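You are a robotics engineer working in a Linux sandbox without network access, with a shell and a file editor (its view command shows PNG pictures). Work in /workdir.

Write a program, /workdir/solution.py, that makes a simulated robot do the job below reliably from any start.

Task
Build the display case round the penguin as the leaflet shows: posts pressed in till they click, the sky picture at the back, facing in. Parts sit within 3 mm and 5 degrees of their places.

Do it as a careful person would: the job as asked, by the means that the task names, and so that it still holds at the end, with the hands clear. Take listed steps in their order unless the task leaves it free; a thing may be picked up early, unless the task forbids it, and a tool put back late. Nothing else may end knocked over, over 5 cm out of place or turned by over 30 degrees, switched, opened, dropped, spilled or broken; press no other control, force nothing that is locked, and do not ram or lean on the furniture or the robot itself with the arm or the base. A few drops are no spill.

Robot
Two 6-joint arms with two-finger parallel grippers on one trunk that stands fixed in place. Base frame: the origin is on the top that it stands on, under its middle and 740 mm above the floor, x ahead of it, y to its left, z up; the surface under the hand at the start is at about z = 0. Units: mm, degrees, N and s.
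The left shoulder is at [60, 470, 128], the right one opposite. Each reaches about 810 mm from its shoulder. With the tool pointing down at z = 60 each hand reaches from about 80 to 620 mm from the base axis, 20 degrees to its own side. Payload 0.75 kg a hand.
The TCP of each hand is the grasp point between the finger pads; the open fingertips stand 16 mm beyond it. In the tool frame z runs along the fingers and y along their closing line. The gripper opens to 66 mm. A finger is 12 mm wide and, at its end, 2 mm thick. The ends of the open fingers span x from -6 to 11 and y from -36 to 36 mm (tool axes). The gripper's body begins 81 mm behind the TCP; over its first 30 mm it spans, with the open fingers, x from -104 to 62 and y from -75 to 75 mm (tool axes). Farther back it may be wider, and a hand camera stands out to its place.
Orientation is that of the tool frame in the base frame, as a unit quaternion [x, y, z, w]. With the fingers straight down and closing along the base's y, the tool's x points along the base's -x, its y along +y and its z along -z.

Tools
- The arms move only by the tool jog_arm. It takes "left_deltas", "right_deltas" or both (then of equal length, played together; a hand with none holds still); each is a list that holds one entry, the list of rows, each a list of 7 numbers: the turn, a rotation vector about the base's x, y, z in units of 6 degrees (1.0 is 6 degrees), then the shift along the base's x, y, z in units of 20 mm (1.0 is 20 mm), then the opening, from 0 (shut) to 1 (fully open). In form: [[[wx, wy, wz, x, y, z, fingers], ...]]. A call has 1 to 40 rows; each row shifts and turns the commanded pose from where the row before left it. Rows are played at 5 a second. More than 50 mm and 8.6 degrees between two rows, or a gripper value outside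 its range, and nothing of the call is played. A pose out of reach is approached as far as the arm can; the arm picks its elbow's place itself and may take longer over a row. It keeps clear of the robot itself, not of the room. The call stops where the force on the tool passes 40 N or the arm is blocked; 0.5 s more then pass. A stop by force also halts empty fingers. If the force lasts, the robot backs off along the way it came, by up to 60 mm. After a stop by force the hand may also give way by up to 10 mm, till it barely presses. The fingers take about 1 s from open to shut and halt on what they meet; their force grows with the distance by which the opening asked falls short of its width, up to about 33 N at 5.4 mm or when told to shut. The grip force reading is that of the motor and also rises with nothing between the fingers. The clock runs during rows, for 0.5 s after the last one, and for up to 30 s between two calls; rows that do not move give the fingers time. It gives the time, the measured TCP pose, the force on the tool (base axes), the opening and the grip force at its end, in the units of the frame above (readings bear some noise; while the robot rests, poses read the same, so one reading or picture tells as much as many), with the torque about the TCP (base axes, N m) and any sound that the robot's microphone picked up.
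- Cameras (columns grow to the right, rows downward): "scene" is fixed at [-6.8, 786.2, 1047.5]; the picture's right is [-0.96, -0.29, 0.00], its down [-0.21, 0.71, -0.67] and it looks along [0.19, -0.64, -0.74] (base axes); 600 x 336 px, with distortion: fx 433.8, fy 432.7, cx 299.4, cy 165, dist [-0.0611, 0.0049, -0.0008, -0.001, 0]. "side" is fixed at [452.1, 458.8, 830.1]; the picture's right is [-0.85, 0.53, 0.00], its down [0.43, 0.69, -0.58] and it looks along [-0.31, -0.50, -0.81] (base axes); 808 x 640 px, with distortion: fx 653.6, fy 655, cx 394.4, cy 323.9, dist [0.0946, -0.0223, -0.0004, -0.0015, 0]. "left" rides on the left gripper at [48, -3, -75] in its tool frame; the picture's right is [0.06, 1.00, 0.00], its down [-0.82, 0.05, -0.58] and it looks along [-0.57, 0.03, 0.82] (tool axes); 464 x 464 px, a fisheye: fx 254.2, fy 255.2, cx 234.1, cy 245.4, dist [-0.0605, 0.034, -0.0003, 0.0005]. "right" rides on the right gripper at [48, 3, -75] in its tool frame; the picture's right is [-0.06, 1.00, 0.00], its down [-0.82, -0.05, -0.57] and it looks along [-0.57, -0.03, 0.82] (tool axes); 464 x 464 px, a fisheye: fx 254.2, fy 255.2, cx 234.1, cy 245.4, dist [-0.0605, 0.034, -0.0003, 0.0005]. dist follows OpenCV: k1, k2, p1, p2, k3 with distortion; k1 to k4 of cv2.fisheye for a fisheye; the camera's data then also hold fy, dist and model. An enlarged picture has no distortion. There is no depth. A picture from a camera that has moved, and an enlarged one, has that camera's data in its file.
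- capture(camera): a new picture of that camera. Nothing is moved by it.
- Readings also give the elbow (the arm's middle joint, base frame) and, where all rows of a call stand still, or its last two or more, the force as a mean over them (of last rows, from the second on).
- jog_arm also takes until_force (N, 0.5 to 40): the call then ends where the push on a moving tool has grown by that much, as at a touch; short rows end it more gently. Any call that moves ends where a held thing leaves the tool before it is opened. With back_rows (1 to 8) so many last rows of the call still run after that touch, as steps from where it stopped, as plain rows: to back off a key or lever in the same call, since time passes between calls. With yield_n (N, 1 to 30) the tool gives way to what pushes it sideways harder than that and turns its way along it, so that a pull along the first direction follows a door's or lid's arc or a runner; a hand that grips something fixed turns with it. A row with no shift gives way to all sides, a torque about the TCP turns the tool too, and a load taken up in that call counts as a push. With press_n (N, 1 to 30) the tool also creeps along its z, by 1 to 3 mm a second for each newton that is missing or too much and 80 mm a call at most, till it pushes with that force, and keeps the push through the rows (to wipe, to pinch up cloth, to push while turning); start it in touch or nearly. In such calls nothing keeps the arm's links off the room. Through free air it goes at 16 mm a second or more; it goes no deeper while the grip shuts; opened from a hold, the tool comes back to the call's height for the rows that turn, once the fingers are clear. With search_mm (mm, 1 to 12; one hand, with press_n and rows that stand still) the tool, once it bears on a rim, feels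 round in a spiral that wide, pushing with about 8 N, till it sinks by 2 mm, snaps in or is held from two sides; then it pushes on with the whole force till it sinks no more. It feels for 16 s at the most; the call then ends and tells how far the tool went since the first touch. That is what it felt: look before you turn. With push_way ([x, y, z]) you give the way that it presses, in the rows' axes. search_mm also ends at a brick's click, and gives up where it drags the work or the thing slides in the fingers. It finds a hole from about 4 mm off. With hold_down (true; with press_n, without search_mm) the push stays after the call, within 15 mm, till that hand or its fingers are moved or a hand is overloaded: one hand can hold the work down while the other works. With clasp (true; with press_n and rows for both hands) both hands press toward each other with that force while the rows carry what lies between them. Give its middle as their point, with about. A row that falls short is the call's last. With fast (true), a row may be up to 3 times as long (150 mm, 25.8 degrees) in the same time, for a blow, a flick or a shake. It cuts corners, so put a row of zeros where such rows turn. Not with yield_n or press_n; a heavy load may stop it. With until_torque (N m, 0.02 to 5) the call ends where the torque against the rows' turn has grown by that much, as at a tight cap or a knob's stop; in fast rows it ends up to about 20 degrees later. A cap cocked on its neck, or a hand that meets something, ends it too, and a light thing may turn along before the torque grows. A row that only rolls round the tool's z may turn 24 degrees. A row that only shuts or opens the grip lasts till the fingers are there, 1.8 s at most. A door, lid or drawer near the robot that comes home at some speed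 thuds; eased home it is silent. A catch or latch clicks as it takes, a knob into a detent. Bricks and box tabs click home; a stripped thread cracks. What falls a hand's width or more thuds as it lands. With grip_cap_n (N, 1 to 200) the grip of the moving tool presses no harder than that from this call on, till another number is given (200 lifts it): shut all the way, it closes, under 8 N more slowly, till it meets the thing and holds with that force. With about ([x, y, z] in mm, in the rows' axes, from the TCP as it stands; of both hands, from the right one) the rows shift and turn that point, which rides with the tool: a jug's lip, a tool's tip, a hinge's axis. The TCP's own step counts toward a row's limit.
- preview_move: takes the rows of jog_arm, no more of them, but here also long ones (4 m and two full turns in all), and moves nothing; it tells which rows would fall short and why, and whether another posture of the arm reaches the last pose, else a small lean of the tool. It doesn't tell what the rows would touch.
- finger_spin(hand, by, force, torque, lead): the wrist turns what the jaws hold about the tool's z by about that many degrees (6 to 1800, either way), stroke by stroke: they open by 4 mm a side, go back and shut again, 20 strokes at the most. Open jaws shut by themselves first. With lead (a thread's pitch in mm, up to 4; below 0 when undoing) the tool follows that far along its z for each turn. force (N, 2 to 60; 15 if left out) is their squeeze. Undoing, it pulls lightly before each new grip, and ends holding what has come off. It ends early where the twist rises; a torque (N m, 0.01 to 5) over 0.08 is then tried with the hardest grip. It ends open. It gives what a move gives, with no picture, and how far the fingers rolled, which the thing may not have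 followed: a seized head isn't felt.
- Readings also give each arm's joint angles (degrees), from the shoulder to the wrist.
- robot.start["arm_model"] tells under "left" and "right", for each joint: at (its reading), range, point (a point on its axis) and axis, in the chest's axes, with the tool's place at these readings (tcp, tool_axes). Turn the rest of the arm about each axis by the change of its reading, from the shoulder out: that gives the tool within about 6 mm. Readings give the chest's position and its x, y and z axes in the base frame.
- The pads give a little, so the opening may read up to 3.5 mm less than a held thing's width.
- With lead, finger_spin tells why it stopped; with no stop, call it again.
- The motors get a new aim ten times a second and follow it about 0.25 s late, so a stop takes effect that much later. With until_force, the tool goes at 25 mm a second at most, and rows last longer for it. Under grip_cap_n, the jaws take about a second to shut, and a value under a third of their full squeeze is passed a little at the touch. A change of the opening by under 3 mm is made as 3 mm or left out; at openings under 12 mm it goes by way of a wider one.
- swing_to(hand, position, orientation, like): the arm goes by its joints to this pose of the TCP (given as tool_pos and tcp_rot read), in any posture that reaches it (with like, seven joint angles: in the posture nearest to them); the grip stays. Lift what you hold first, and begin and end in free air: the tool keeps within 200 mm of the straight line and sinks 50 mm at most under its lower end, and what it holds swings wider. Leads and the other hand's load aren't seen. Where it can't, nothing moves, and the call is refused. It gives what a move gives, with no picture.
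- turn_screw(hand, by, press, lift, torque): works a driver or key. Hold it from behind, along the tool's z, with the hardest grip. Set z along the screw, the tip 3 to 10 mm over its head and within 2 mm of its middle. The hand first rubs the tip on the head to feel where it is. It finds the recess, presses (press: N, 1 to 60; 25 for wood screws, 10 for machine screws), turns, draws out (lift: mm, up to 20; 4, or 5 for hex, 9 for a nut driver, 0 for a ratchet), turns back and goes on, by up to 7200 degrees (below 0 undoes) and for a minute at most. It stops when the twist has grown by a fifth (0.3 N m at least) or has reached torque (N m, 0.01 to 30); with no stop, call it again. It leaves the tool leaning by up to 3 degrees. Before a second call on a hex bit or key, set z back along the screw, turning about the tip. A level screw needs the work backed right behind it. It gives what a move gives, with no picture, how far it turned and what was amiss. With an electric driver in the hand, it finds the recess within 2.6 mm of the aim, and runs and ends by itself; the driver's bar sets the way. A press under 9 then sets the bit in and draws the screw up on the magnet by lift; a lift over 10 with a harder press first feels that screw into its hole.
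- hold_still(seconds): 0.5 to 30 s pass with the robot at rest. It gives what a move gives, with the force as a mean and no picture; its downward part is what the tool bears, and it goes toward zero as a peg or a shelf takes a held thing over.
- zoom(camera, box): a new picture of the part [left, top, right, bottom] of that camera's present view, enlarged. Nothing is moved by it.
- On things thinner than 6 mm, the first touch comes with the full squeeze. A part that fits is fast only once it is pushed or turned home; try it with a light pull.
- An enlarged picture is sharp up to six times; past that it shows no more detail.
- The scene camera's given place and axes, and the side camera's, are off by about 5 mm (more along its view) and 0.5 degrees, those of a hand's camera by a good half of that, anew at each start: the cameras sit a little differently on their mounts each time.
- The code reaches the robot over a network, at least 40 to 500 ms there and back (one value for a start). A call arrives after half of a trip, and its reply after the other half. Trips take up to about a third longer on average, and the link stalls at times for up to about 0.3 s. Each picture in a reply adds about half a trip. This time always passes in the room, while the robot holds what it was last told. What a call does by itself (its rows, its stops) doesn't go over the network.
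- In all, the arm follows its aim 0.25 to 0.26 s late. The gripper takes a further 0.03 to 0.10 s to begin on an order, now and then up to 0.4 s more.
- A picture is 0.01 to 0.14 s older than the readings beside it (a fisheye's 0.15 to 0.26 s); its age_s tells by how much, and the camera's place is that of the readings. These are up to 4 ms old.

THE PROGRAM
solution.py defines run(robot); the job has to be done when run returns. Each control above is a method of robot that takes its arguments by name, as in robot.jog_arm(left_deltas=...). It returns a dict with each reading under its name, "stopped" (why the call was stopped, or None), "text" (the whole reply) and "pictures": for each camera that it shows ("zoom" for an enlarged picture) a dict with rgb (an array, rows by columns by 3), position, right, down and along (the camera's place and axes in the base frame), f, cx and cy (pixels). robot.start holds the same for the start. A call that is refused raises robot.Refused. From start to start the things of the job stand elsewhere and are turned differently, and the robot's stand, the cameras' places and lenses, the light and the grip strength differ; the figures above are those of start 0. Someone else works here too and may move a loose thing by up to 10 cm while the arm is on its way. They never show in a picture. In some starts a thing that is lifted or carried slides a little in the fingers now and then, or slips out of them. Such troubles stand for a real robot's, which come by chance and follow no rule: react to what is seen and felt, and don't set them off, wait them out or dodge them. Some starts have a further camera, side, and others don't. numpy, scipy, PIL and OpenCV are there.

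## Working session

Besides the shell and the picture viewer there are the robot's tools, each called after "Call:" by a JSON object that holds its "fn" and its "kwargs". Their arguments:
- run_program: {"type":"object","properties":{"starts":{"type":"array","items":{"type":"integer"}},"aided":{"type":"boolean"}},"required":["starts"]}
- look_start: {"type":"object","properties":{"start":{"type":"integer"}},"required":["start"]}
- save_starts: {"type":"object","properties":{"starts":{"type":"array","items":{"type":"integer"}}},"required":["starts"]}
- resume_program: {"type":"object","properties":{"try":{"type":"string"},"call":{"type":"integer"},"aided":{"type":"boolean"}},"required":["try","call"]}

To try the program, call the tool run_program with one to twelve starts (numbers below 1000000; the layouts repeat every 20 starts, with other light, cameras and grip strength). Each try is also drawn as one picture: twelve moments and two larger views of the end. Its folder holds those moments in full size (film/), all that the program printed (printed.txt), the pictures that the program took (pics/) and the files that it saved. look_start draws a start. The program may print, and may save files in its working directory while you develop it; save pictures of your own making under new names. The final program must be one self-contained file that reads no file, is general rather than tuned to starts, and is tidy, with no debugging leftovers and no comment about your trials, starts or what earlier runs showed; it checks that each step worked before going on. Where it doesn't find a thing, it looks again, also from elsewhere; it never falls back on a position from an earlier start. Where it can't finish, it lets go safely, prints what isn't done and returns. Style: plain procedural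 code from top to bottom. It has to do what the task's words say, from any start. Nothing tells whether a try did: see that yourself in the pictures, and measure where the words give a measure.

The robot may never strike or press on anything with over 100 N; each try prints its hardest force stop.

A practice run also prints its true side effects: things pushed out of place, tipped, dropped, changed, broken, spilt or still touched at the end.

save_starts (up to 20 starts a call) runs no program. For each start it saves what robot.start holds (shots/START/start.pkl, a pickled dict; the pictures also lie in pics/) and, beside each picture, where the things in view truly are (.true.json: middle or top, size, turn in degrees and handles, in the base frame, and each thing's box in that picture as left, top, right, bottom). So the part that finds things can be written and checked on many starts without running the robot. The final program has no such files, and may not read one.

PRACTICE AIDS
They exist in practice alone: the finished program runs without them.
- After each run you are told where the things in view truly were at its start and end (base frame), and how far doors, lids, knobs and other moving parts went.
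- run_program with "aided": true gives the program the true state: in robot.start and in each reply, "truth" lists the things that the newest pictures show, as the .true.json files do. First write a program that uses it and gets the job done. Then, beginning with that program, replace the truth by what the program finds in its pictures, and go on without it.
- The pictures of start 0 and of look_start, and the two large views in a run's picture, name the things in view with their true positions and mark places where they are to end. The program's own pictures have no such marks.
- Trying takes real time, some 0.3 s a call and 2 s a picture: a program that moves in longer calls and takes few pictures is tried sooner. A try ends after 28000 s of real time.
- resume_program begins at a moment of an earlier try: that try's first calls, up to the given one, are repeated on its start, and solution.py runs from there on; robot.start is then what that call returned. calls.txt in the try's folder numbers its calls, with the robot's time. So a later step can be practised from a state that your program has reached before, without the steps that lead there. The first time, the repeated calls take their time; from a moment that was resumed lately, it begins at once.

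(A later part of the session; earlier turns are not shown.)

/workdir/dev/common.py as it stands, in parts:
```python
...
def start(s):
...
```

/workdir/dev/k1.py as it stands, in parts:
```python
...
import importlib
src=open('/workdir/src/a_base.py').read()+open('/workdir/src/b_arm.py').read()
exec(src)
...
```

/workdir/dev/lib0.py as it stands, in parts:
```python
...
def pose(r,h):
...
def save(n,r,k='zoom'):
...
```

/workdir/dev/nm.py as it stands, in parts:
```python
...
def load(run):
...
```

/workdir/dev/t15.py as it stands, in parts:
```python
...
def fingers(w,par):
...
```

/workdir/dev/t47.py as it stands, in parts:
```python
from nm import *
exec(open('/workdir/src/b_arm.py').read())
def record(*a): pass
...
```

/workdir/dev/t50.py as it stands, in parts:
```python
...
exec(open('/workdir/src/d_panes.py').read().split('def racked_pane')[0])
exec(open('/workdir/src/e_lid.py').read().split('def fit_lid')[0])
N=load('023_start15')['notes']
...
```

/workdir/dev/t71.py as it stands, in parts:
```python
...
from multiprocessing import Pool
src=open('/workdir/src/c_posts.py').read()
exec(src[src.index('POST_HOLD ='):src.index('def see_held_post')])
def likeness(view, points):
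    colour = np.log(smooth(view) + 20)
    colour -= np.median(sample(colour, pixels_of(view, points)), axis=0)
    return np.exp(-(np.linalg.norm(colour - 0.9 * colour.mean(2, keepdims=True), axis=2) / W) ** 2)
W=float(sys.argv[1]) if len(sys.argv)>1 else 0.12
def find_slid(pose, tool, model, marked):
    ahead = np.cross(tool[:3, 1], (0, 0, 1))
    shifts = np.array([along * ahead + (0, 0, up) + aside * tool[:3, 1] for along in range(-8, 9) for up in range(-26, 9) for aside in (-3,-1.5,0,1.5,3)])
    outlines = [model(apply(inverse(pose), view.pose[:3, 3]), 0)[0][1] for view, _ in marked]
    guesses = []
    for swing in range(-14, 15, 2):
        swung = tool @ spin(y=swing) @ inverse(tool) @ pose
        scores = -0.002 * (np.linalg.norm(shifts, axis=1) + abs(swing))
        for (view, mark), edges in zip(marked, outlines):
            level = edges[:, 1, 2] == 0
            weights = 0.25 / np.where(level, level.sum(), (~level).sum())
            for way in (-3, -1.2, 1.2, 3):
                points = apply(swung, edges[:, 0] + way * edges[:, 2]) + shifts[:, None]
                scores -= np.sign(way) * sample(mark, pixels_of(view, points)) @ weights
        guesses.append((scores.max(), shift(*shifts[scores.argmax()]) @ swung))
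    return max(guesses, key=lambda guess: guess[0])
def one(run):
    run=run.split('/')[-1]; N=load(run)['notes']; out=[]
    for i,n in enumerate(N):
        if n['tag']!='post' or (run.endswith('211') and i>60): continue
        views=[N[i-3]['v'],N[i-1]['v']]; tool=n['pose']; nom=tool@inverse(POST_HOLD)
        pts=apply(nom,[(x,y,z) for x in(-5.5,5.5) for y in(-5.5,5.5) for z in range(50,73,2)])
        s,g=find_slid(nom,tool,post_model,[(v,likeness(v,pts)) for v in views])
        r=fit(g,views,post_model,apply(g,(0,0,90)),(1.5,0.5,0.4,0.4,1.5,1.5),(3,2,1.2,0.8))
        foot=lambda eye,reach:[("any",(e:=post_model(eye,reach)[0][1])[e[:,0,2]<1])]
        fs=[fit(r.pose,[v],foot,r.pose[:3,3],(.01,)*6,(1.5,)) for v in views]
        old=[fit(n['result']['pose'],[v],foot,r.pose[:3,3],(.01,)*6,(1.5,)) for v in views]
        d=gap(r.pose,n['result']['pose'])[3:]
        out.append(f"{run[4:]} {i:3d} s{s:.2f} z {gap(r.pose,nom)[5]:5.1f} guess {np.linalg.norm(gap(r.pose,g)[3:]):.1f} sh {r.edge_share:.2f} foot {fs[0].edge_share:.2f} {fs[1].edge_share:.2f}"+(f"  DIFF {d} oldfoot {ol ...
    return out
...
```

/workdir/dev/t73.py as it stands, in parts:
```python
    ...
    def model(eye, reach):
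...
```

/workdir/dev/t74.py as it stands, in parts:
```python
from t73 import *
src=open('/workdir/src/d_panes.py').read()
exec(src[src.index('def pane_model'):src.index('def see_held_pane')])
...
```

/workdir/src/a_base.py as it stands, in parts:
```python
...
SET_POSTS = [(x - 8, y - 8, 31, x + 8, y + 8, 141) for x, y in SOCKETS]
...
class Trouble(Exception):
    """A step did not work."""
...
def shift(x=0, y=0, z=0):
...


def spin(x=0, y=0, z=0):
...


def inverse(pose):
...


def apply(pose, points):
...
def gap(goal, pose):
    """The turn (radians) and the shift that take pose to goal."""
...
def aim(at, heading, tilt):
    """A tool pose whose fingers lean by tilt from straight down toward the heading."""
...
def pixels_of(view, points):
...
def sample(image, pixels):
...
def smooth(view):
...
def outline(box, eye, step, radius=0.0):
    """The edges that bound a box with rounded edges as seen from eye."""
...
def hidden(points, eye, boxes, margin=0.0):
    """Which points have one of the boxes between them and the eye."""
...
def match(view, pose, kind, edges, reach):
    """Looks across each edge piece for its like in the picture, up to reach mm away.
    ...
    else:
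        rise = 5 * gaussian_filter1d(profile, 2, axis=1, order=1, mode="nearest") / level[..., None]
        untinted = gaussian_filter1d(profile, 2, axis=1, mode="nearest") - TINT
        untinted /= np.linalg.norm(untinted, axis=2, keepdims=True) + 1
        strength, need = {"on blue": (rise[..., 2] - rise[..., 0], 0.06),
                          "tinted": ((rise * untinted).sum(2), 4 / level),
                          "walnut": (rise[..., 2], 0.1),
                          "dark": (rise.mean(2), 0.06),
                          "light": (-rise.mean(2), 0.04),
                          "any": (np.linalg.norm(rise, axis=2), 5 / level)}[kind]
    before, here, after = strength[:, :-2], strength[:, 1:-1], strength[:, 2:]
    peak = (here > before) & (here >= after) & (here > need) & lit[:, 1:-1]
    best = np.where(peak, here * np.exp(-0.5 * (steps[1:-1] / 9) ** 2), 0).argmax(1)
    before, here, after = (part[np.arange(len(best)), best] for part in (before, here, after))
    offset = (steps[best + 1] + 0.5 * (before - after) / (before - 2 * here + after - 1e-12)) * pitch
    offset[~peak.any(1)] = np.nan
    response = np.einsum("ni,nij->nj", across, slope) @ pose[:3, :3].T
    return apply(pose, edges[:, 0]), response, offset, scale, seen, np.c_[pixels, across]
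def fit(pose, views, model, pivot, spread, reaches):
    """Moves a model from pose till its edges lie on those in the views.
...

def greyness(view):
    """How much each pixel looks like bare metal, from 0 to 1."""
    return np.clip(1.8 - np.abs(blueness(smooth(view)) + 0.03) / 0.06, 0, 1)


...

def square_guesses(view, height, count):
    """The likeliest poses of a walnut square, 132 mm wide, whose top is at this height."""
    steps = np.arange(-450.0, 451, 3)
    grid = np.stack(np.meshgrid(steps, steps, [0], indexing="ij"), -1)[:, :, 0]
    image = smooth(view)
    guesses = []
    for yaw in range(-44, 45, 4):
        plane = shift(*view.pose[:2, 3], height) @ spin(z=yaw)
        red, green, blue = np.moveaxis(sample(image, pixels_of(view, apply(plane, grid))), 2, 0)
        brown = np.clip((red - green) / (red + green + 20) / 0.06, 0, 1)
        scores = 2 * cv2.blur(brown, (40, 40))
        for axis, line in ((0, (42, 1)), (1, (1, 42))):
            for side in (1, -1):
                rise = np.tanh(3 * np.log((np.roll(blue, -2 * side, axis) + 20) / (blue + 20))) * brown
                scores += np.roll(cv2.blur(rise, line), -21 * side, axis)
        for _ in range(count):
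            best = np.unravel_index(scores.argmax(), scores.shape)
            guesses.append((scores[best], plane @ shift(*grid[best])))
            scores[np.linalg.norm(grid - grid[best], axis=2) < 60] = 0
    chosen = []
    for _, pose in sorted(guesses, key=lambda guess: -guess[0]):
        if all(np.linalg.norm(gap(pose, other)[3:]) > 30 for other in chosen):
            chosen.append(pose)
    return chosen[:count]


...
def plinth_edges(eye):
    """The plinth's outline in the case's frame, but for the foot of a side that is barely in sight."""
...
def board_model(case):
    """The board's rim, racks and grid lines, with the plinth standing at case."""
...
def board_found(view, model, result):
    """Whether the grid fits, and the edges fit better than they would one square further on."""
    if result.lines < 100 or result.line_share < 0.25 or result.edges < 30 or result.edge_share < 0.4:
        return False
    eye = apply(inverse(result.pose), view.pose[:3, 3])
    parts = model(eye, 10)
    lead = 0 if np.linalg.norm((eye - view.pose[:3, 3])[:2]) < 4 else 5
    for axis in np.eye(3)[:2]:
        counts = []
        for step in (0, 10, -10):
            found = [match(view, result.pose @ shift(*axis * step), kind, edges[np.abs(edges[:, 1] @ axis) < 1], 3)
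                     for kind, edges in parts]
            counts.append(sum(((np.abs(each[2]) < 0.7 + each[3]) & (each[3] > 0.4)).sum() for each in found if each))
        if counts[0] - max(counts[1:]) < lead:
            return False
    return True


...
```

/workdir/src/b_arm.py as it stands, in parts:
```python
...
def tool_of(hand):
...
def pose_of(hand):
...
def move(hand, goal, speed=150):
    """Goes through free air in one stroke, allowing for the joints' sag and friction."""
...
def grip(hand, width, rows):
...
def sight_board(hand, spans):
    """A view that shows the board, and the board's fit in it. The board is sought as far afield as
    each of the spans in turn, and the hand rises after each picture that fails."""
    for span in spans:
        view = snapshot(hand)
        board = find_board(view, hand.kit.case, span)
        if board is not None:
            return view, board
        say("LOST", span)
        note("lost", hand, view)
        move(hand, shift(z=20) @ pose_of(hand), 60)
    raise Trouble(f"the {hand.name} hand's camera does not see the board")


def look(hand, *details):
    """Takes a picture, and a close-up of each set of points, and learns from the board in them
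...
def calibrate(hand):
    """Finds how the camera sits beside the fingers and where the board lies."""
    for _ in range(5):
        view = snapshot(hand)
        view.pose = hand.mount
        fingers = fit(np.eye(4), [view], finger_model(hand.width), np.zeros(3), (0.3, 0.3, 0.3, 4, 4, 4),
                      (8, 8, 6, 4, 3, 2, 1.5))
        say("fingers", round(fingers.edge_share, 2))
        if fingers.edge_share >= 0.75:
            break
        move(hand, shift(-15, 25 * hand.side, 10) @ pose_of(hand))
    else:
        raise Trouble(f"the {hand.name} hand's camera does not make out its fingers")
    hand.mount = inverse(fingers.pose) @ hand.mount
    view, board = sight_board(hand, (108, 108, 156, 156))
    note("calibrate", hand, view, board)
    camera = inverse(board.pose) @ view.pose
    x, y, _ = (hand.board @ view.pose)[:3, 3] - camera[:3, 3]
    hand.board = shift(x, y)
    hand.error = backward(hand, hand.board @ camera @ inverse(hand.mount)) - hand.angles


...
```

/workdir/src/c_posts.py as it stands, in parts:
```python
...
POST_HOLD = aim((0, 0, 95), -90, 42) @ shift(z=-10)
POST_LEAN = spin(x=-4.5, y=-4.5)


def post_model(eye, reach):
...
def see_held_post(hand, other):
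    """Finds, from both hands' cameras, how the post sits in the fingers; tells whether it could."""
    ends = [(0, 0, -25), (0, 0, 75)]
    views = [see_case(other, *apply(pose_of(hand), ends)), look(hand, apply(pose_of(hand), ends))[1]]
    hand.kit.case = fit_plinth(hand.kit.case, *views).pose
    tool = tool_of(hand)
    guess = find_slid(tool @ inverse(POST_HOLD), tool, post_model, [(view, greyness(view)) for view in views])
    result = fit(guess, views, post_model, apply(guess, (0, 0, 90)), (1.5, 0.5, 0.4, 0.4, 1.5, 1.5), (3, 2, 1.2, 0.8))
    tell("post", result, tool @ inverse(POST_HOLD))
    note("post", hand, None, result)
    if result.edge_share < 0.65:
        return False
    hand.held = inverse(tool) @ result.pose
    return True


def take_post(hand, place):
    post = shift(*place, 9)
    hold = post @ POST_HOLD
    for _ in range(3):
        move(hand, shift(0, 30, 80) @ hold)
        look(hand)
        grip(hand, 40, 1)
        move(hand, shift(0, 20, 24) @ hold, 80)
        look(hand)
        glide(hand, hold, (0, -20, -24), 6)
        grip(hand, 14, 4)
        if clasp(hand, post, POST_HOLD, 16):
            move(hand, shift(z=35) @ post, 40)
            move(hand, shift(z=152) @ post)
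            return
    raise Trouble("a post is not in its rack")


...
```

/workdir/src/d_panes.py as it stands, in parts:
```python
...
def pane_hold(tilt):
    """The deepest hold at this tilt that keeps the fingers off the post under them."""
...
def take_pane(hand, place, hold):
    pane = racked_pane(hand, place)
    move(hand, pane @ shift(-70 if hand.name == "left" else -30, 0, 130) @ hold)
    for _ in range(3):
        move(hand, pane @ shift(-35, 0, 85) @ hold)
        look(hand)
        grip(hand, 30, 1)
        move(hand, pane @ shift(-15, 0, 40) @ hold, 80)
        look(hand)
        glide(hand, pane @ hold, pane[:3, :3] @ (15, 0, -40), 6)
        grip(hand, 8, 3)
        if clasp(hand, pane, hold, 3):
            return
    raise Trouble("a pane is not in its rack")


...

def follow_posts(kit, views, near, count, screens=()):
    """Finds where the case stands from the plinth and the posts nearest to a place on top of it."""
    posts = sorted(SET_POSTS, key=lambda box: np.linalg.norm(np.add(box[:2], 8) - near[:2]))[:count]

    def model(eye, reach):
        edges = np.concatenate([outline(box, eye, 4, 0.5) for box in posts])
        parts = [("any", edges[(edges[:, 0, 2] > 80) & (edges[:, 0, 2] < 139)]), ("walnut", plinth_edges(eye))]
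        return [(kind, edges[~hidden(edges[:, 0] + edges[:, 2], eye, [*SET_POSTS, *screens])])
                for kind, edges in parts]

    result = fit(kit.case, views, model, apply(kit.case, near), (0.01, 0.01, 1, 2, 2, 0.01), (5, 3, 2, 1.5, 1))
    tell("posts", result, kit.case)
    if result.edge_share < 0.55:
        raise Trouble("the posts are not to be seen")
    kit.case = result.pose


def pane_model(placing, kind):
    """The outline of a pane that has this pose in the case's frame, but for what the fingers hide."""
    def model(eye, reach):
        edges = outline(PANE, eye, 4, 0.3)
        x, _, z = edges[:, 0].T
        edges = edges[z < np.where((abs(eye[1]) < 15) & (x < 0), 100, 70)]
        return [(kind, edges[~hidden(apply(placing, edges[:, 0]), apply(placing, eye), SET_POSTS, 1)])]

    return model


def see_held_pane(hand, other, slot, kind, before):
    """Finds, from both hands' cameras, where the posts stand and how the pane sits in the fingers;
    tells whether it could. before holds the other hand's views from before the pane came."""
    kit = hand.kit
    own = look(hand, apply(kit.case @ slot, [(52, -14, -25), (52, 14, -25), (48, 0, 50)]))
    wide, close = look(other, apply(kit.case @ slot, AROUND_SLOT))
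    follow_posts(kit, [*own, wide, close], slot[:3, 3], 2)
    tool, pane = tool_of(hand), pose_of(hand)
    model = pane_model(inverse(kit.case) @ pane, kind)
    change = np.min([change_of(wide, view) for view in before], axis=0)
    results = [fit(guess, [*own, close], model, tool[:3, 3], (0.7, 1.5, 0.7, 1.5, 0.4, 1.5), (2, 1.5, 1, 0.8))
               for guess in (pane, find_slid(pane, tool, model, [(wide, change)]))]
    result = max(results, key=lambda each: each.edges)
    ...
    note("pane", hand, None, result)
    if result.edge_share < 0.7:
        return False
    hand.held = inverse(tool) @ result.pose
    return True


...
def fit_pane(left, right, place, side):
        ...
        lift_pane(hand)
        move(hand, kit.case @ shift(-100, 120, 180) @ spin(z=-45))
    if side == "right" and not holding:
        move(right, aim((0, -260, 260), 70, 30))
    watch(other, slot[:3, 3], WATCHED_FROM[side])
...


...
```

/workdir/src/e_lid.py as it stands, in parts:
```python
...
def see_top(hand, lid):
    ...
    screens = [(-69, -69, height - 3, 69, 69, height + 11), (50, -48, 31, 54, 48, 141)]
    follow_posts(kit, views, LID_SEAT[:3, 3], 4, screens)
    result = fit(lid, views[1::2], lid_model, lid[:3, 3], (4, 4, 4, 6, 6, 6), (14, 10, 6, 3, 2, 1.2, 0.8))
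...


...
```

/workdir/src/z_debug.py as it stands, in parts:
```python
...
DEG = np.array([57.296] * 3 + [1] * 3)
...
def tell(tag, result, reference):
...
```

```bash
cd /workdir/dev; grep -c LOST ../runs/02[78]*/say.txt | grep -v ":0"; cat > t75.py <<'E'
from nm import *
import glob
R=[]
for run in sorted(glob.glob('/workdir/runs/02[78]*')):
    run=run.split('/')[-1]; N=pickle.load(open(f'/workdir/runs/{run}/notes.pkl','rb'))['notes']
    for i,n in enumerate(N):
        if n['tag']=='look' and n['view']['dist'] is not None:
            r=n['result']; T=n['pose']; tilt=np.degrees(np.arccos(-T[2,2]))
            R.append((run[9:],i,n['hand'],T[:3,3].round(),round(tilt),r['lines'],round(r['line_share'],2),r['edges'],round(r['edge_share'],2)))
print(len(R))
for k,name in ((5,'lines'),(6,'lshare'),(7,'edges'),(8,'eshare')):
    print(name)
    for r in sorted(R,key=lambda r:r[k])[:14]: print('  ',*r)
E
python3 t75.py
```

```text
../runs/028_start203/say.txt:12
../runs/028_start215/say.txt:9
1436
lines
   108 110 right [  1. -48. 273.] 47 76 0.13 199 0.88
   108 115 right [  3. -47. 253.] 47 95 0.16 171 0.76
   108 120 right [  0. -47. 228.] 49 101 0.18 169 0.76
   100 88 left [  5.  54. 296.] 55 117 0.55 116 0.94
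   210 133 right [  5. -50. 257.] 50 120 0.23 150 0.74
   109 88 left [  1.  53. 288.] 53 122 0.41 142 0.94
   204 87 left [  6.  56. 288.] 54 124 0.43 131 0.94
   210 128 right [  1. -48. 277.] 50 128 0.24 190 0.92
   213 87 left [  5.  53. 291.] 54 130 0.48 138 0.93
   108 109 right [-15. -32. 275.] 49 134 0.29 184 0.83
   206 87 left [  0.  51. 290.] 54 135 0.46 147 0.97
   215 188 left [  6.  56. 268.] 58 135 0.53 88 0.77
   203 38 left [-55.  65. 271.] 44 137 0.34 189 0.75
   215 85 left [ -88. -178.  195.] 54 140 0.88 80 0.58
lshare
   108 110 right [  1. -48. 273.] 47 76 0.13 199 0.88
   108 115 right [  3. -47. 253.] 47 95 0.16 171 0.76
   108 120 right [  0. -47. 228.] 49 101 0.18 169 0.76
   203 83 left [-52.  93. 224.] 38 201 0.22 283 0.75
   210 133 right [  5. -50. 257.] 50 120 0.23 150 0.74
   210 128 right [  1. -48. 277.] 50 128 0.24 190 0.92
   108 141 right [-56.  12. 209.] 34 227 0.25 138 0.58
   108 109 right [-15. -32. 275.] 49 134 0.29 184 0.83
   108 130 right [-65.  17. 259.] 35 176 0.29 146 0.78
   210 138 right [ -1. -50. 229.] 52 145 0.3 153 0.74
   108 2 right [-114. -237.  249.] 21 303 0.34 218 0.63
   109 89 left [  8.  54. 280.] 50 179 0.34 182 0.92
   203 38 left [-55.  65. 271.] 44 137 0.34 189 0.75
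   203 75 left [-57.  85. 224.] 39 288 0.34 308 0.85
edges
   215 86 left [ -85. -200.  157.] 54 140 0.84 67 0.53
   215 85 left [ -88. -178.  195.] 54 140 0.88 80 0.58
   216 86 left [ -86. -200.  156.] 54 170 0.61 82 0.63
   215 188 left [  6.  56. 268.] 58 135 0.53 88 0.77
   216 23 left [-45.   8. 249.] 44 188 0.42 91 0.4
   215 194 left [  2.  55. 253.] 60 143 0.42 93 0.66
   210 23 left [-46.   9. 251.] 45 196 0.44 95 0.42
   101 67 right [ 47.  13. 283.] 52 426 0.91 100 0.58
   108 159 left [-92. 176. 236.] 23 668 0.93 100 0.47
   216 85 left [ -91. -184.  200.] 54 142 0.51 100 0.78
   214 67 right [ 49.  11. 284.] 52 344 0.91 101 0.59
   215 189 left [  2.  56. 274.] 59 149 0.44 102 0.76
   217 113 right [ 53.  10. 266.] 37 603 0.84 105 0.55
   217 160 right [ 50.  10. 262.] 40 606 0.86 105 0.56
eshare
   216 23 left [-45.   8. 249.] 44 188 0.42 91 0.4
   217 98 right [ 54.   7. 215.] 38 637 0.49 110 0.4
   210 23 left [-46.   9. 251.] 45 196 0.44 95 0.42
   217 124 right [ 53.   8. 208.] 36 998 0.76 114 0.42
   204 78 right [ 52.   8. 213.] 36 787 0.75 116 0.43
   204 73 right [ 50.   8. 244.] 35 774 0.74 107 0.44
   216 29 right [-115. -172.  210.] 40 1279 0.84 173 0.44
   217 119 right [ 50.   8. 246.] 36 656 0.54 108 0.44
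   211 181 left [ 82. 297. 279.] 30 600 0.93 168 0.45
   112 28 right [-117. -171.  212.] 40 1136 0.73 193 0.46
   215 29 right [-114. -175.  206.] 39 868 0.71 174 0.46
   100 28 right [-113. -174.  212.] 39 1202 0.88 194 0.47
   100 150 left [-140.  193.  145.] 32 654 0.95 113 0.47
   100 151 right [-91. -98. 269.] 38 1385 0.9 201 0.47
```

```bash
cd /workdir/dev; cat > t76.py <<'E'
from t50 import *
import glob
from multiprocessing import Pool
def margins(view, model, result):
    eye = apply(inverse(result.pose), view.pose[:3, 3]); parts = model(eye, 10); out=[]
    for axis in np.eye(3)[:2]:
        counts = []
        for step in (0, 10, -10):
            found = [match(view, result.pose @ shift(*axis * step), kind, edges[np.abs(edges[:, 1] @ axis) < 1], 3) for kind, edges in parts]
            counts.append(sum(((np.abs(each[2]) < 0.7 + each[3]) & (each[3] > 0.4)).sum() for each in found if each))
        out.append(int(counts[0] - max(counts[1:])))
    return out
def one(run):
    run=run.split('/')[-1]; N=load(run)['notes']; R=[]
    for i,n in enumerate(N):
        if n['tag']=='look' and n['view']['dist'] is not None:
            r=n['result']; T=n['pose']; tilt=np.degrees(np.arccos(-T[2,2]))
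            if r['lines']<300 or r['line_share']<0.45 or r['edge_share']<0.52:
                v=n['v']; m=board_model(n['case']); q=fit(np.eye(4),[v],m,v.pose[:3,3],(4,4,4,10,10,10),(7,5,4,2))
                R.append((run[9:],i,n['hand'],T[:3,3].round(),round(tilt),q.lines,round(q.line_share,2),q.edges,round(q.edge_share,2),min(margins(v,m,q)),gap(q.pose@v.pose,v.pose)*DEG))
    return R
if __name__=='__main__':
    with Pool(2) as p: R=sum(p.map(one,sorted(glob.glob('/workdir/runs/02[78]*'))),[])
    print(len(R))
    for k,name in ((5,'lines'),(6,'lshare'),(7,'edges'),(8,'eshare'),(9,'margin')):
        print(name)
        for r in sorted(R,key=lambda r:r[k])[:9]: print('  ',*r)
E
time python3 t76.py; grep -B3 -A1 LOST ../runs/028_start215/say.txt | grep -v glide | head -30
```

```text
178
lines
   215 189 left [  2.  56. 274.] 59 111 0.49 93 0.84 7 [-0.08 -0.13 -0.07 -0.46  0.82 -0.4 ]
   100 88 left [  5.  54. 296.] 55 113 0.54 117 0.95 16 [-0.   -0.    0.    0.03  0.02 -0.04]
   109 88 left [  1.  53. 288.] 53 124 0.41 142 0.94 24 [ 0.   -0.01  0.   -0.07 -0.04 -0.03]
   204 87 left [  6.  56. 288.] 54 125 0.44 131 0.94 21 [ 0.02 -0.02  0.01 -0.04 -0.13 -0.15]
   215 167 left [  2.  55. 272.] 57 126 0.48 113 0.88 10 [ 0.03 -0.24  0.01 -1.15 -0.1  -0.64]
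   108 109 right [-15. -32. 275.] 49 130 0.28 184 0.83 32 [ 0.    0.01 -0.    0.04 -0.02  0.03]
   215 177 left [  2.  56. 273.] 56 130 0.47 120 0.9 11 [ 0.04 -0.05  0.03 -0.33 -0.3   0.08]
   213 87 left [  5.  53. 291.] 54 131 0.49 138 0.93 21 [ 0.01 -0.    0.01 -0.02 -0.05  0.01]
   203 38 left [-55.  65. 271.] 44 135 0.34 189 0.75 24 [-0.   -0.02 -0.   -0.08 -0.04 -0.07]
lshare
   108 109 right [-15. -32. 275.] 49 130 0.28 184 0.83 32 [ 0.    0.01 -0.    0.04 -0.02  0.03]
   108 28 right [-118. -172.  214.] 39 177 0.29 149 0.49 48 [-0.05  0.2  -0.04  0.84  0.44  0.42]
   108 110 right [  1. -48. 273.] 47 139 0.29 193 0.93 30 [ 0.12  0.19  0.04  0.46 -1.4   0.45]
   108 130 right [-65.  17. 259.] 35 173 0.29 146 0.78 6 [ 0.02  0.03 -0.01  0.13 -0.13 -0.01]
   108 115 right [  3. -47. 253.] 47 161 0.31 163 0.8 24 [0.   0.1  0.   0.1  0.17 0.69]
   108 141 right [-56.  12. 209.] 34 191 0.32 118 0.64 5 [-0.63 -0.51 -0.12 -2.49  3.01  0.63]
   108 2 right [-114. -237.  249.] 21 300 0.34 218 0.63 103 [-0.    0.01  0.    0.02  0.01  0.05]
   203 38 left [-55.  65. 271.] 44 135 0.34 189 0.75 24 [-0.   -0.02 -0.   -0.08 -0.04 -0.07]
   210 147 right [-65.  17. 265.] 37 200 0.36 142 0.76 6 [ 0.01 -0.02  0.01 -0.09 -0.01 -0.12]
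edges
   215 86 left [ -85. -200.  157.] 54 140 0.84 67 0.53 28 [ 0.  0. -0.  0. -0. -0.]
   215 85 left [ -88. -178.  195.] 54 140 0.88 80 0.58 33 [-0.   -0.    0.   -0.01  0.01 -0.01]
   216 86 left [ -86. -200.  156.] 54 170 0.61 83 0.64 36 [ 0.    0.01 -0.    0.02 -0.    0.01]
   215 194 left [  2.  55. 253.] 60 135 0.5 84 0.72 8 [ 0.06 -0.12  0.05 -0.52 -0.41 -0.37]
   215 188 left [  6.  56. 268.] 58 135 0.53 88 0.77 8 [ 0.   -0.    0.   -0.01 -0.02 -0.  ]
   215 189 left [  2.  56. 274.] 59 111 0.49 93 0.84 7 [-0.08 -0.13 -0.07 -0.46  0.82 -0.4 ]
   217 46 left [-59.  67. 141.] 46 401 0.9 93 0.49 23 [ 0.14  0.01 -0.01  0.02 -0.36  0.32]
   217 124 right [ 53.   8. 208.] 36 662 0.82 94 0.5 4 [-0.16 -0.01 -0.07 -0.18  0.74  0.25]
   217 98 right [ 54.   7. 215.] 38 637 0.82 97 0.52 1 [-0.12  0.04 -0.04  0.09  0.5   0.25]
eshare
   216 29 right [-115. -172.  210.] 40 445 0.75 117 0.43 35 [-0.17  0.03 -0.05  0.17  0.98  0.23]
   211 181 left [ 82. 297. 279.] 30 598 0.92 168 0.45 10 [-0.    0.   -0.    0.01  0.    0.  ]
   215 29 right [-114. -175.  206.] 39 315 0.67 128 0.45 38 [-0.16  0.08 -0.08  0.32  0.94  0.33]
   215 24 right [-114. -175.  206.] 39 314 0.67 141 0.46 39 [-0.11  0.13 -0.05  0.58  0.69  0.27]
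   216 24 right [-115. -172.  209.] 40 446 0.75 137 0.46 41 [-0.15  0.02 -0.05  0.13  0.85  0.21]
   100 28 right [-113. -174.  212.] 39 466 0.86 139 0.47 47 [-0.16  0.03 -0.05  0.2   1.08  0.15]
   100 150 left [-140.  193.  145.] 32 654 0.95 113 0.47 13 [-0.   -0.   -0.   -0.    0.   -0.01]
   108 159 left [-92. 176. 236.] 23 667 0.93 100 0.47 26 [ 0. -0. -0. -0.  0.  0.]
   203 29 right [-115. -171.  210.] 40 528 0.82 140 0.47 47 [-0.13  0.01 -0.04  0.16  0.91 -0.1 ]
margin
   217 98 right [ 54.   7. 215.] 38 637 0.82 97 0.52 1 [-0.12  0.04 -0.04  0.09  0.5   0.25]
   216 73 right [ 50.   8. 243.] 35 671 0.91 115 0.59 2 [-0.21 -0.04 -0.04 -0.27  1.08  0.39]
   108 67 right [ 44.  15. 276.] 46 273 0.48 117 0.65 3 [-0.    0.    0.    0.03 -0.01  0.01]
   204 73 right [ 50.   8. 244.] 35 619 0.86 101 0.52 3 [-0.21 -0.04 -0.02 -0.29  1.03  0.47]
   217 191 right [ 57.  -0. 263.] 42 540 0.83 111 0.59 3 [ 0.11 -0.23 -0.14 -1.59 -0.73  0.09]
   210 77 right [ 45.  13. 283.] 52 289 0.61 109 0.63 4 [-0.  0. -0. -0. -0.  0.]
   217 93 right [ 52.   7. 245.] 37 621 0.83 106 0.55 4 [-0.21 -0.03 -0.06 -0.28  1.05  0.47]
   217 124 right [ 53.   8. 208.] 36 662 0.82 94 0.5 4 [-0.16 -0.01 -0.07 -0.18  0.74  0.25]
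   108 141 right [-56.  12. 209.] 34 191 0.32 118 0.64 5 [-0.63 -0.51 -0.12 -2.49  3.01  0.63]
 782   999 n198 peck
 784  1001 n198 NOT IN
 788  1006 n198 LOST 0
 790  1009 n199 LOST 108
 792  1013 n200 LOST 108
 793  1016 n201 TROUBLE the left hand's camera does not see the board
 799  1030 n201 LOST 0
 801  1032 n202 LOST 108
 803  1036 n203 LOST 108
 806  1042 n204 LOST 0
 808  1044 n205 LOST 108
 810  1047 n206 LOST 108
real	0m9.412s
user	0m14.090s
sys	0m1.966s
```

```bash
cd /workdir/dev; cat > t77.py <<'E'
from t76 import *
def one(run):
    run=run.split('/')[-1]; N=load(run)['notes']; R=[]; rng=np.random.default_rng(int(run[-3:]))
    L=[(i,n) for i,n in enumerate(N) if n['tag']=='look' and n['view']['dist'] is not None][:90]
    for i,n in L[::2]:
        v=n['v']; true=v.pose; m=board_model(n['case']); eye=true[:3,3]
        for size in (8,14,70):
            d=rng.normal(size=3)*[1,1,.3 if size<50 else 0]; d*=size/np.linalg.norm(d)
            v.pose=shift(*d)@shift(*eye)@spin(*rng.normal(size=3)*0.7)@shift(*-eye)@true
            q=fit(np.eye(4),[v],m,v.pose[:3,3],(4,4,4,10,10,10),(7,5,4,2))
            got=inverse(q.pose)@v.pose
            err=np.linalg.norm(gap(got,true)[3:]); moved=np.linalg.norm(gap(got,v.pose)[3:5])
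            R.append((size,err,moved,q.lines,q.line_share,q.edges,q.edge_share,min(margins(v,m,q))))
    return R
if __name__=='__main__':
    with Pool(2) as p: R=np.array(sum(p.map(one,sorted(glob.glob('/workdir/runs/02[78]*'))),[]))
    np.save('o77.npy',R)
E
time python3 t77.py; python3 - <<'E'
import numpy as np
np.set_printoptions(precision=2,suppress=True,linewidth=150)
R=np.load('/workdir/dev/o77.npy'); size,err,moved,l,ls,e,es,mg=R.T
bad=err>3; print(len(R),bad.sum())
lead=mg>=np.where(moved<4,0,5)
for name,ok in dict(old=(l>=100)&(ls>=.25)&(e>=30)&(es>=.4),rel=(l>=60)&(ls>=.18)&(e>=30)&(es>=.33),prod=(l>=60)&(e>=30)&(ls*es>=.12)&(es>=.3),prod2=(l>=60)&(e>=30)&(ls*es>=.15)&(es>=.33)).items():
    print(name,'false accept',(ok&lead&bad).sum(),'near',(ok&lead&bad&(moved<4)).sum(),'false reject',(~(ok&lead)&~bad).sum(),'by thresholds',(~ok&~bad).sum())
    print(R[ok&lead&bad][:14])
E
```

```text
2127 1099
old false accept 33 near 5 false reject 30 by thresholds 0
[[ 14.    19.     3.29 332.     0.39 149.     0.43  27.  ]
 [  8.    18.55   2.47 132.     0.28 105.     0.45   8.  ]
 [ 14.     8.33  13.37 295.     0.68 143.     0.57  16.  ]
 [ 14.    12.87  16.48 386.     0.51 138.     0.5   40.  ]
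 [ 14.    31.1   19.62 602.     0.91 209.     0.61   8.  ]
 [ 14.    13.88   5.04 173.     0.32 192.     0.64  37.  ]
 [ 14.    25.55  33.17 220.     0.38 130.     0.44  13.  ]
 [  8.    13.36  16.72 385.     0.53 137.     0.57  24.  ]
 [ 70.    70.09   2.87 444.     0.84 176.     0.45   3.  ]
 [ 14.    30.88   8.26 135.     0.32 128.     0.44  11.  ]
 [  8.    30.11  22.87 771.     0.94 154.     0.51   7.  ]
 [  8.     6.39   7.54 278.     0.63 143.     0.56  16.  ]
 [ 70.    70.07   1.38 539.     0.93 155.     0.54   1.  ]
 [ 14.    12.61  19.45 371.     0.5  146.     0.6   28.  ]]
rel false accept 73 near 9 false reject 30 by thresholds 0
[[ 14.    19.     3.29 332.     0.39 149.     0.43  27.  ]
 [  8.    18.55   2.47 132.     0.28 105.     0.45   8.  ]
 [ 70.    63.21   7.18 276.     0.94  93.     0.39  31.  ]
 [ 14.     8.33  13.37 295.     0.68 143.     0.57  16.  ]
 [ 14.    22.93   9.   102.     0.19  95.     0.5   10.  ]
 [ 14.    12.87  16.48 386.     0.51 138.     0.5   40.  ]
 [ 70.    60.53  15.05 427.     0.83 140.     0.34  50.  ]
 [ 14.    27.29   5.   131.     0.23  95.     0.4    9.  ]
 [ 14.    31.1   19.62 602.     0.91 209.     0.61   8.  ]
 [ 14.    13.88   5.04 173.     0.32 192.     0.64  37.  ]
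 [ 14.    25.55  33.17 220.     0.38 130.     0.44  13.  ]
 [ 70.    73.53   3.33  92.     0.32 126.     0.42  22.  ]
 [  8.    13.36  16.72 385.     0.53 137.     0.57  24.  ]
 [ 70.    70.02   2.72 396.     0.94 100.     0.39   0.  ]]
prod false accept 56 near 8 false reject 30 by thresholds 0
[[ 14.    19.     3.29 332.     0.39 149.     0.43  27.  ]
 [  8.    18.55   2.47 132.     0.28 105.     0.45   8.  ]
 [ 70.    63.21   7.18 276.     0.94  93.     0.39  31.  ]
 [ 70.    59.7   14.1  242.     0.86  78.     0.32  19.  ]
 [ 14.     8.33  13.37 295.     0.68 143.     0.57  16.  ]
 [ 14.    12.87  16.48 386.     0.51 138.     0.5   40.  ]
 [ 70.    60.53  15.05 427.     0.83 140.     0.34  50.  ]
 [ 14.    31.1   19.62 602.     0.91 209.     0.61   8.  ]
 [ 14.    13.88   5.04 173.     0.32 192.     0.64  37.  ]
 [ 14.    25.55  33.17 220.     0.38 130.     0.44  13.  ]
 [ 70.    73.53   3.33  92.     0.32 126.     0.42  22.  ]
 [  8.    13.36  16.72 385.     0.53 137.     0.57  24.  ]
 [ 70.    70.02   2.72 396.     0.94 100.     0.39   0.  ]
 [ 70.    70.09   2.87 444.     0.84 176.     0.45   3.  ]]
prod2 false accept 42 near 5 false reject 30 by thresholds 0
[[ 14.    19.     3.29 332.     0.39 149.     0.43  27.  ]
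 [ 70.    63.21   7.18 276.     0.94  93.     0.39  31.  ]
 [ 14.     8.33  13.37 295.     0.68 143.     0.57  16.  ]
 [ 14.    12.87  16.48 386.     0.51 138.     0.5   40.  ]
 [ 70.    60.53  15.05 427.     0.83 140.     0.34  50.  ]
 [ 14.    31.1   19.62 602.     0.91 209.     0.61   8.  ]
 [ 14.    13.88   5.04 173.     0.32 192.     0.64  37.  ]
 [ 14.    25.55  33.17 220.     0.38 130.     0.44  13.  ]
 [  8.    13.36  16.72 385.     0.53 137.     0.57  24.  ]
 [ 70.    70.02   2.72 396.     0.94 100.     0.39   0.  ]
 [ 70.    70.09   2.87 444.     0.84 176.     0.45   3.  ]
 [ 70.    59.78  10.27 186.     0.56  95.     0.33  21.  ]
 [  8.    30.11  22.87 771.     0.94 154.     0.51   7.  ]
 [ 70.    66.86  27.87 203.     0.6  139.     0.34   8.  ]]
real	1m36.667s
user	3m2.692s
sys	0m5.273s
```

```bash
cd /workdir/dev; cat > t78.py <<'E'
from nm import *
import glob
R={}
for run in sorted(glob.glob('/workdir/runs/02[78]*')):
    run=run.split('/')[-1]; N=pickle.load(open(f'/workdir/runs/{run}/notes.pkl','rb'))['notes']
    for i,n in enumerate(N):
        if n['tag']=='look' and n['view']['dist'] is not None:
            T=n['pose']; p=T[:3,3]
            d=p-apply(n['result']['pose'],p)
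            if p[1]<-150 and p[1]>-260 and p[2]<225 and n['width']>25 and abs(T[0,2])<.1:
                R.setdefault((n['hand'],'second' if n['width']<40 else 'first'),[]).append(d)
for k,a in R.items(): a=np.array(a); print(k,len(a),a.mean(0),a.std(0),abs(a).max(0))
E
python3 t78.py; grep -h "taken" ../runs/02[78]*/say.txt | awk '$(NF-1)<5' | awk '{print $5,$10,$11,$12}' | sort | awk '{n[$1]++; for(i=2;i<=4;i++){s[$1,i]+=$i;q[$1,i]+=$i*$i}} END{for(h in n){printf "%s %d",h,n[h]; for(i=2;i<=4;i++) printf " %.1f+-%.1f",s[h,i]/n[h],sqrt(q[h,i]/n[h]-(s[h,i]/n[h])^2); print ""}}'
```

```text
('right', 'first') 44 [ 0.85 -1.47  0.33] [3.64 1.62 3.25] [12.35  6.38 10.2 ]
('right', 'second') 44 [-0.2  0.3  0.1] [0.44 0.51 0.43] [1.71 1.34 1.04]
('left', 'first') 12 [-0.77  1.45 -1.53] [1.81 1.71 2.87] [3.67 4.25 6.3 ]
('left', 'second') 12 [-0.46 -0.34  0.29] [0.29 0.3  0.53] [1.   0.79 1.69]
l 12 -0.2+-0.4 -0.7+-0.4 0.2+-1.1
r 44 -0.3+-0.5 0.3+-0.5 -1.0+-0.9
```

```bash
cd /workdir; ls shots | wc -l; python3 - <<'E'
import pickle,glob,numpy as np
from scipy.spatial.transform import Rotation as R
for f in sorted(glob.glob('shots/*/start.pkl'),key=lambda f:int(f.split('/')[1])):
    s=pickle.load(open(f,'rb'))
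    print(f.split('/')[1],s['left_tool_pos'],s['right_tool_pos'],s['left_joint angles'][3],s['right_joint angles'][3],s['chest position'])
E
head -20 runs/028_start205/say.txt; cat runs/028_start205/printed.txt
```

```text
20
0 [321.2, 145.3, 232.0] [339.0, -95.5, 231.0] 73.6 56.8 [0.1, -0.0, 128.0]
1 [316.3, 273.8, 269.7] [347.0, -64.6, 230.5] 88.8 41.9 [-0.2, -0.1, 128.0]
2 [316.6, 155.1, 262.5] [336.5, -106.7, 231.3] 69.8 60.8 [-0.0, 0.0, 127.9]
3 [302.9, 182.3, 283.1] [341.8, -88.5, 230.7] 73.2 53.5 [0.0, -0.2, 128.0]
4 [393.7, 262.5, 231.7] [342.2, -85.5, 231.3] 80.3 52.2 [-0.0, -0.0, 128.0]
5 [295.0, 195.0, 282.9] [344.2, -76.7, 231.2] 77.0 48.1 [-0.0, -0.0, 128.2]
6 [312.6, 164.5, 263.9] [343.5, -81.0, 231.0] 72.3 50.1 [-0.0, -0.0, 127.8]
7 [334.4, 110.6, 231.3] [313.8, -160.9, 232.1] 62.1 78.5 [-0.1, 0.0, 128.0]
8 [397.2, 278.1, 232.3] [287.3, -28.8, 230.6] 81.5 42.0 [-0.2, 0.0, 128.0]
9 [325.1, 137.5, 275.2] [280.0, -69.0, 279.2] 60.3 45.8 [-0.0, 0.1, 128.0]
10 [331.6, 254.3, 232.9] [343.3, -81.8, 231.0] 91.3 50.5 [-0.1, -0.0, 128.1]
11 [290.4, 203.1, 292.7] [344.5, -76.3, 230.7] 76.9 48.0 [0.1, -0.1, 127.8]
12 [326.5, 133.4, 254.6] [272.0, -95.5, 273.9] 64.3 58.9 [-0.0, 0.0, 128.0]
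13 [355.9, 217.9, 231.9] [333.7, -114.5, 231.3] 81.3 63.5 [-0.1, -0.1, 128.2]
14 [297.1, 191.5, 276.6] [348.9, -52.4, 230.4] 77.6 33.9 [-0.0, -0.0, 128.0]
15 [358.9, 213.3, 231.7] [343.3, -80.9, 231.2] 80.0 50.1 [-0.1, 0.1, 127.9]
16 [356.6, 217.1, 232.3] [337.5, -103.6, 230.6] 81.1 59.4 [0.1, 0.1, 128.1]
17 [300.7, 185.8, 264.1] [275.9, -84.9, 264.2] 78.7 57.2 [0.1, -0.0, 128.0]
18 [361.1, 209.4, 232.0] [273.3, -93.0, 272.3] 78.8 58.4 [-0.2, -0.1, 127.8]
19 [344.9, 235.3, 232.9] [348.0, -58.7, 230.4] 86.2 38.3 [0.2, -0.1, 128.0]
   1     0 n-1  fingers 0.91
   3     0 n0   fingers 1.0
   4     0 n1   TROUBLE a place is out of the right hand's reach
Stopped, since a place is out of the right hand's reach. Not done: back right post, front right post, front left post, back left post, sky pane, left pane, right pane, front pane, lid.
```

```bash
cd /workdir/src; mkdir -p old4; cp [a-f]_*.py z_debug.py old4/; python3 - <<'E'
def sub(f,a,b):
    s=open(f).read(); assert s.count(a)==1,(f,a,s.count(a)); open(f,'w').write(s.replace(a,b))
s=open('a_base.py').read()
old=s[s.index('def greyness'):s.index('def square_guesses')]
sub('a_base.py',old,'''def likeness(view, points):
    """How much each pixel has the colour that these points show, from 0 to 1."""
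    ratio = np.log(smooth(view) + 20)
    ratio -= np.median(sample(ratio, pixels_of(view, points)), axis=0)
    brightness = ratio.mean(2, keepdims=True)
    return np.exp(-np.linalg.norm(ratio - 0.9 * brightness, axis=2) ** 2 / 0.14 ** 2)


def find_slid(pose, tool, model, marked, asides):
    """Where a held part has slid and swung to in the fingers, and how clearly it shows there,
    from 0 to 1.

    marked pairs views with images that are 1 where the part may be and 0 elsewhere. asides are
    the shifts to try across the fingers.
    """
    ahead = np.cross(tool[:3, 1], (0, 0, 1))
    shifts = np.array([along * ahead + aside * tool[:3, 1] + (0, 0, up)
                       for along in range(-8, 9) for aside in asides for up in range(-26, 9)])
    outlines = [model(apply(inverse(pose), view.pose[:3, 3]), 0)[0][1] for view, _ in marked]
    guesses = []
    for swing in range(-14, 15):
        swung = tool @ spin(y=swing) @ inverse(tool) @ pose
        scores = -0.002 * (np.linalg.norm(shifts, axis=1) + abs(swing))
        for (view, mark), edges in zip(marked, outlines):
            level = edges[:, 1, 2] == 0
            weights = 0.25 / np.where(level, level.sum(), (~level).sum())
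            for way in (-3, -1.2, 1.2, 3):
                points = apply(swung, edges[:, 0] + way * edges[:, 2]) + shifts[:, None]
                scores -= np.sign(way) * sample(mark, pixels_of(view, points)) @ weights
        guesses.append((shift(*shifts[scores.argmax()]) @ swung, scores.max() / len(marked)))
    return max(guesses, key=lambda guess: guess[1])


''')
sub('a_base.py','''                          "light": (-rise.mean(2), 0.04),
''','')
sub('a_base.py','''    """Whether the grid fits, and the edges fit better than they would one square further on."""
    if result.lines < 100 or result.line_share < 0.25 or result.edges < 30 or result.edge_share < 0.4:
        return False
    eye = apply(inverse(result.pose), view.pose[:3, 3])
    parts = model(eye, 10)
    lead = 0 if np.linalg.norm((eye - view.pose[:3, 3])[:2]) < 4 else 5
''','''    """Whether the grid fits, and the edges fit better than they would one square further on.
    Less proof will do where the board is just where it was expected."""
    eye = apply(inverse(result.pose), view.pose[:3, 3])
    need, lead = (0.75, 0) if np.linalg.norm((eye - view.pose[:3, 3])[:2]) < 4 else (1, 5)
    if min(result.lines / 100, result.line_share / 0.25, result.edges / 40, result.edge_share / 0.4) < need:
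        return False
    parts = model(eye, 10)
''')
sub('b_arm.py','''    each of the spans in turn, and the hand rises after each picture that fails."""''','''    each of the spans in turn, and the hand rises and draws back after each picture that fails."""''')
sub('b_arm.py','''        move(hand, shift(z=20) @ pose_of(hand), 60)
''','''        move(hand, shift(z=25) @ pose_of(hand), 60)
        move(hand, shift(*-40 * view.pose[:2, 2]) @ pose_of(hand), 60)
''')
sub('b_arm.py','''    """Finds how the camera sits beside the fingers and where the board lies."""
''','''    """Finds how the camera sits beside the fingers and where the board lies."""
    move(hand, aim((0, 160 * hand.side, 240), 0, 0))
''')
sub('c_posts.py','''    guess = find_slid(tool @ inverse(POST_HOLD), tool, post_model, [(view, greyness(view)) for view in views])
''','''    gripped = tool @ inverse(POST_HOLD)
    marked = [(view, likeness(view, apply(gripped, POST_SHAFT))) for view in views]
    guess, clearness = find_slid(gripped, tool, post_model, marked, (-3, -1.5, 0, 1.5, 3))
''')
sub('c_posts.py','''    tell("post", result, tool @ inverse(POST_HOLD))
''','''    tell(f"post {clearness:.2f}", result, gripped)
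''')
sub('c_posts.py','''    if result.edge_share < 0.65:''','''    if clearness < 0.4 or result.edge_share < 0.65:''')
sub('c_posts.py','''POST_LEAN = spin(x=-4.5, y=-4.5)
''','''POST_LEAN = spin(x=-4.5, y=-4.5)
POST_SHAFT = [(x, y, z) for x in (-5.5, 5.5) for y in (-5.5, 5.5) for z in range(50, 73, 2)]
''')
sub('d_panes.py','''    move(hand, pane @ shift(-70 if hand.name == "left" else -30, 0, 130) @ hold)
    for _ in range(3):
        move(hand, pane @ shift(-35, 0, 85) @ hold)
        look(hand)
        grip(hand, 30, 1)
        move(hand, pane @ shift(-15, 0, 40) @ hold, 80)
        look(hand)
''','''    for _ in range(3):
        for height in (130, 85):
            move(hand, pane @ shift(-70 if hand.name == "left" else -35, 0, height) @ pane_hold(39))
            look(hand)
        grip(hand, 30, 1)
        move(hand, pane @ shift(-15, 0, 40) @ hold, 80)
''')
s=open('d_panes.py').read()
old=s[s.index('def follow_posts'):s.index('def pane_model')]
sub('d_panes.py',old,'''def follow_posts(kit, views, near, count, screens, reaches):
    """Finds where the case stands from the plinth and the posts nearest to a place on top of it.
    screens are boxes that may hide them."""
    posts = sorted(SET_POSTS, key=lambda box: np.linalg.norm(np.add(box[:2], 8) - near[:2]))[:count]

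    def model(eye, reach):
        edges = np.concatenate([outline(box, eye, 4, 0.5) for box in posts])
        parts = [("any", edges[(edges[:, 0, 2] > 80) & (edges[:, 0, 2] < 139)]), ("walnut", plinth_edges(eye))]
        return [(kind, edges[~hidden(edges[:, 0] + edges[:, 2], eye, [*SET_POSTS, *screens])])
                for kind, edges in parts]

    result = fit(kit.case, views, model, apply(kit.case, near), (0.01, 0.01, 1, 2, 2, 0.01), reaches)
    tell("posts", result, kit.case)
    if result.edge_share < 0.5:
        raise Trouble("the posts are not to be seen")
    kit.case = result.pose


''')
sub('d_panes.py','''    follow_posts(kit, [*own, wide, close], slot[:3, 3], 2)
    tool, pane = tool_of(hand), pose_of(hand)
''','''    tool = tool_of(hand)
    swing = np.degrees(np.arctan2(hand.held[0, 2], hand.held[2, 2]))
    pane = tool @ shift(hand.held[0, 3], 0, hand.held[2, 3]) @ spin(y=swing)
    follow_posts(kit, [wide, close], slot[:3, 3], 4, [], (5, 3, 2, 1.5, 1))
    corners = apply(inverse(kit.case) @ pane, [(x, 0, z) for x in (-48, 48) for z in (0, 109)])
    screen = (*corners.min(0) - 2.5, *corners.max(0) + 2.5)
    follow_posts(kit, [*own, wide, close], slot[:3, 3], 2, [screen], (1.5, 1))
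''')
sub('d_panes.py','''find_slid(pane, tool, model, [(wide, change)]))]''','''find_slid(pane, tool, model, [(wide, change)], [0])[0])]''')
sub('d_panes.py','''    if result.edge_share < 0.7:''','''    if result.edge_share < 0.6:''')
sub('d_panes.py','''        move(hand, kit.case @ shift(-100, 120, 180) @ spin(z=-45))
''','''        move(hand, kit.case @ shift(-100, 120, 180) @ spin(z=-45))
        look(hand)
''')
sub('e_lid.py','4, screens)','4, screens, (5, 3, 2, 1.5, 1))')
E
./mk; cat ../dev/lint.py | head -40
```

```text
unused []
long lines [1056, 1435]
import ast,sys,builtins,symtable
src=open(sys.argv[1]).read(); top=symtable.symtable(src,'x','exec')
defined={s.get_name() for s in top.get_symbols() if s.is_assigned() or s.is_imported() or s.is_namespace()}|set(dir(builtins))
used=set()
def walk(t):
    for s in t.get_symbols():
        if s.is_referenced() and (s.is_global() or t is top):
            used.add(s.get_name())
            if s.get_name() not in defined: print('undefined',s.get_name(),'in',t.get_name())
    for c in t.get_children(): walk(c)
walk(top)
print('unused',sorted(n for n in defined-used-set(dir(builtins)) if n!='run'))
print('long lines',[i+1 for i,l in enumerate(src.split('\n')) if len(l)>120])
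```

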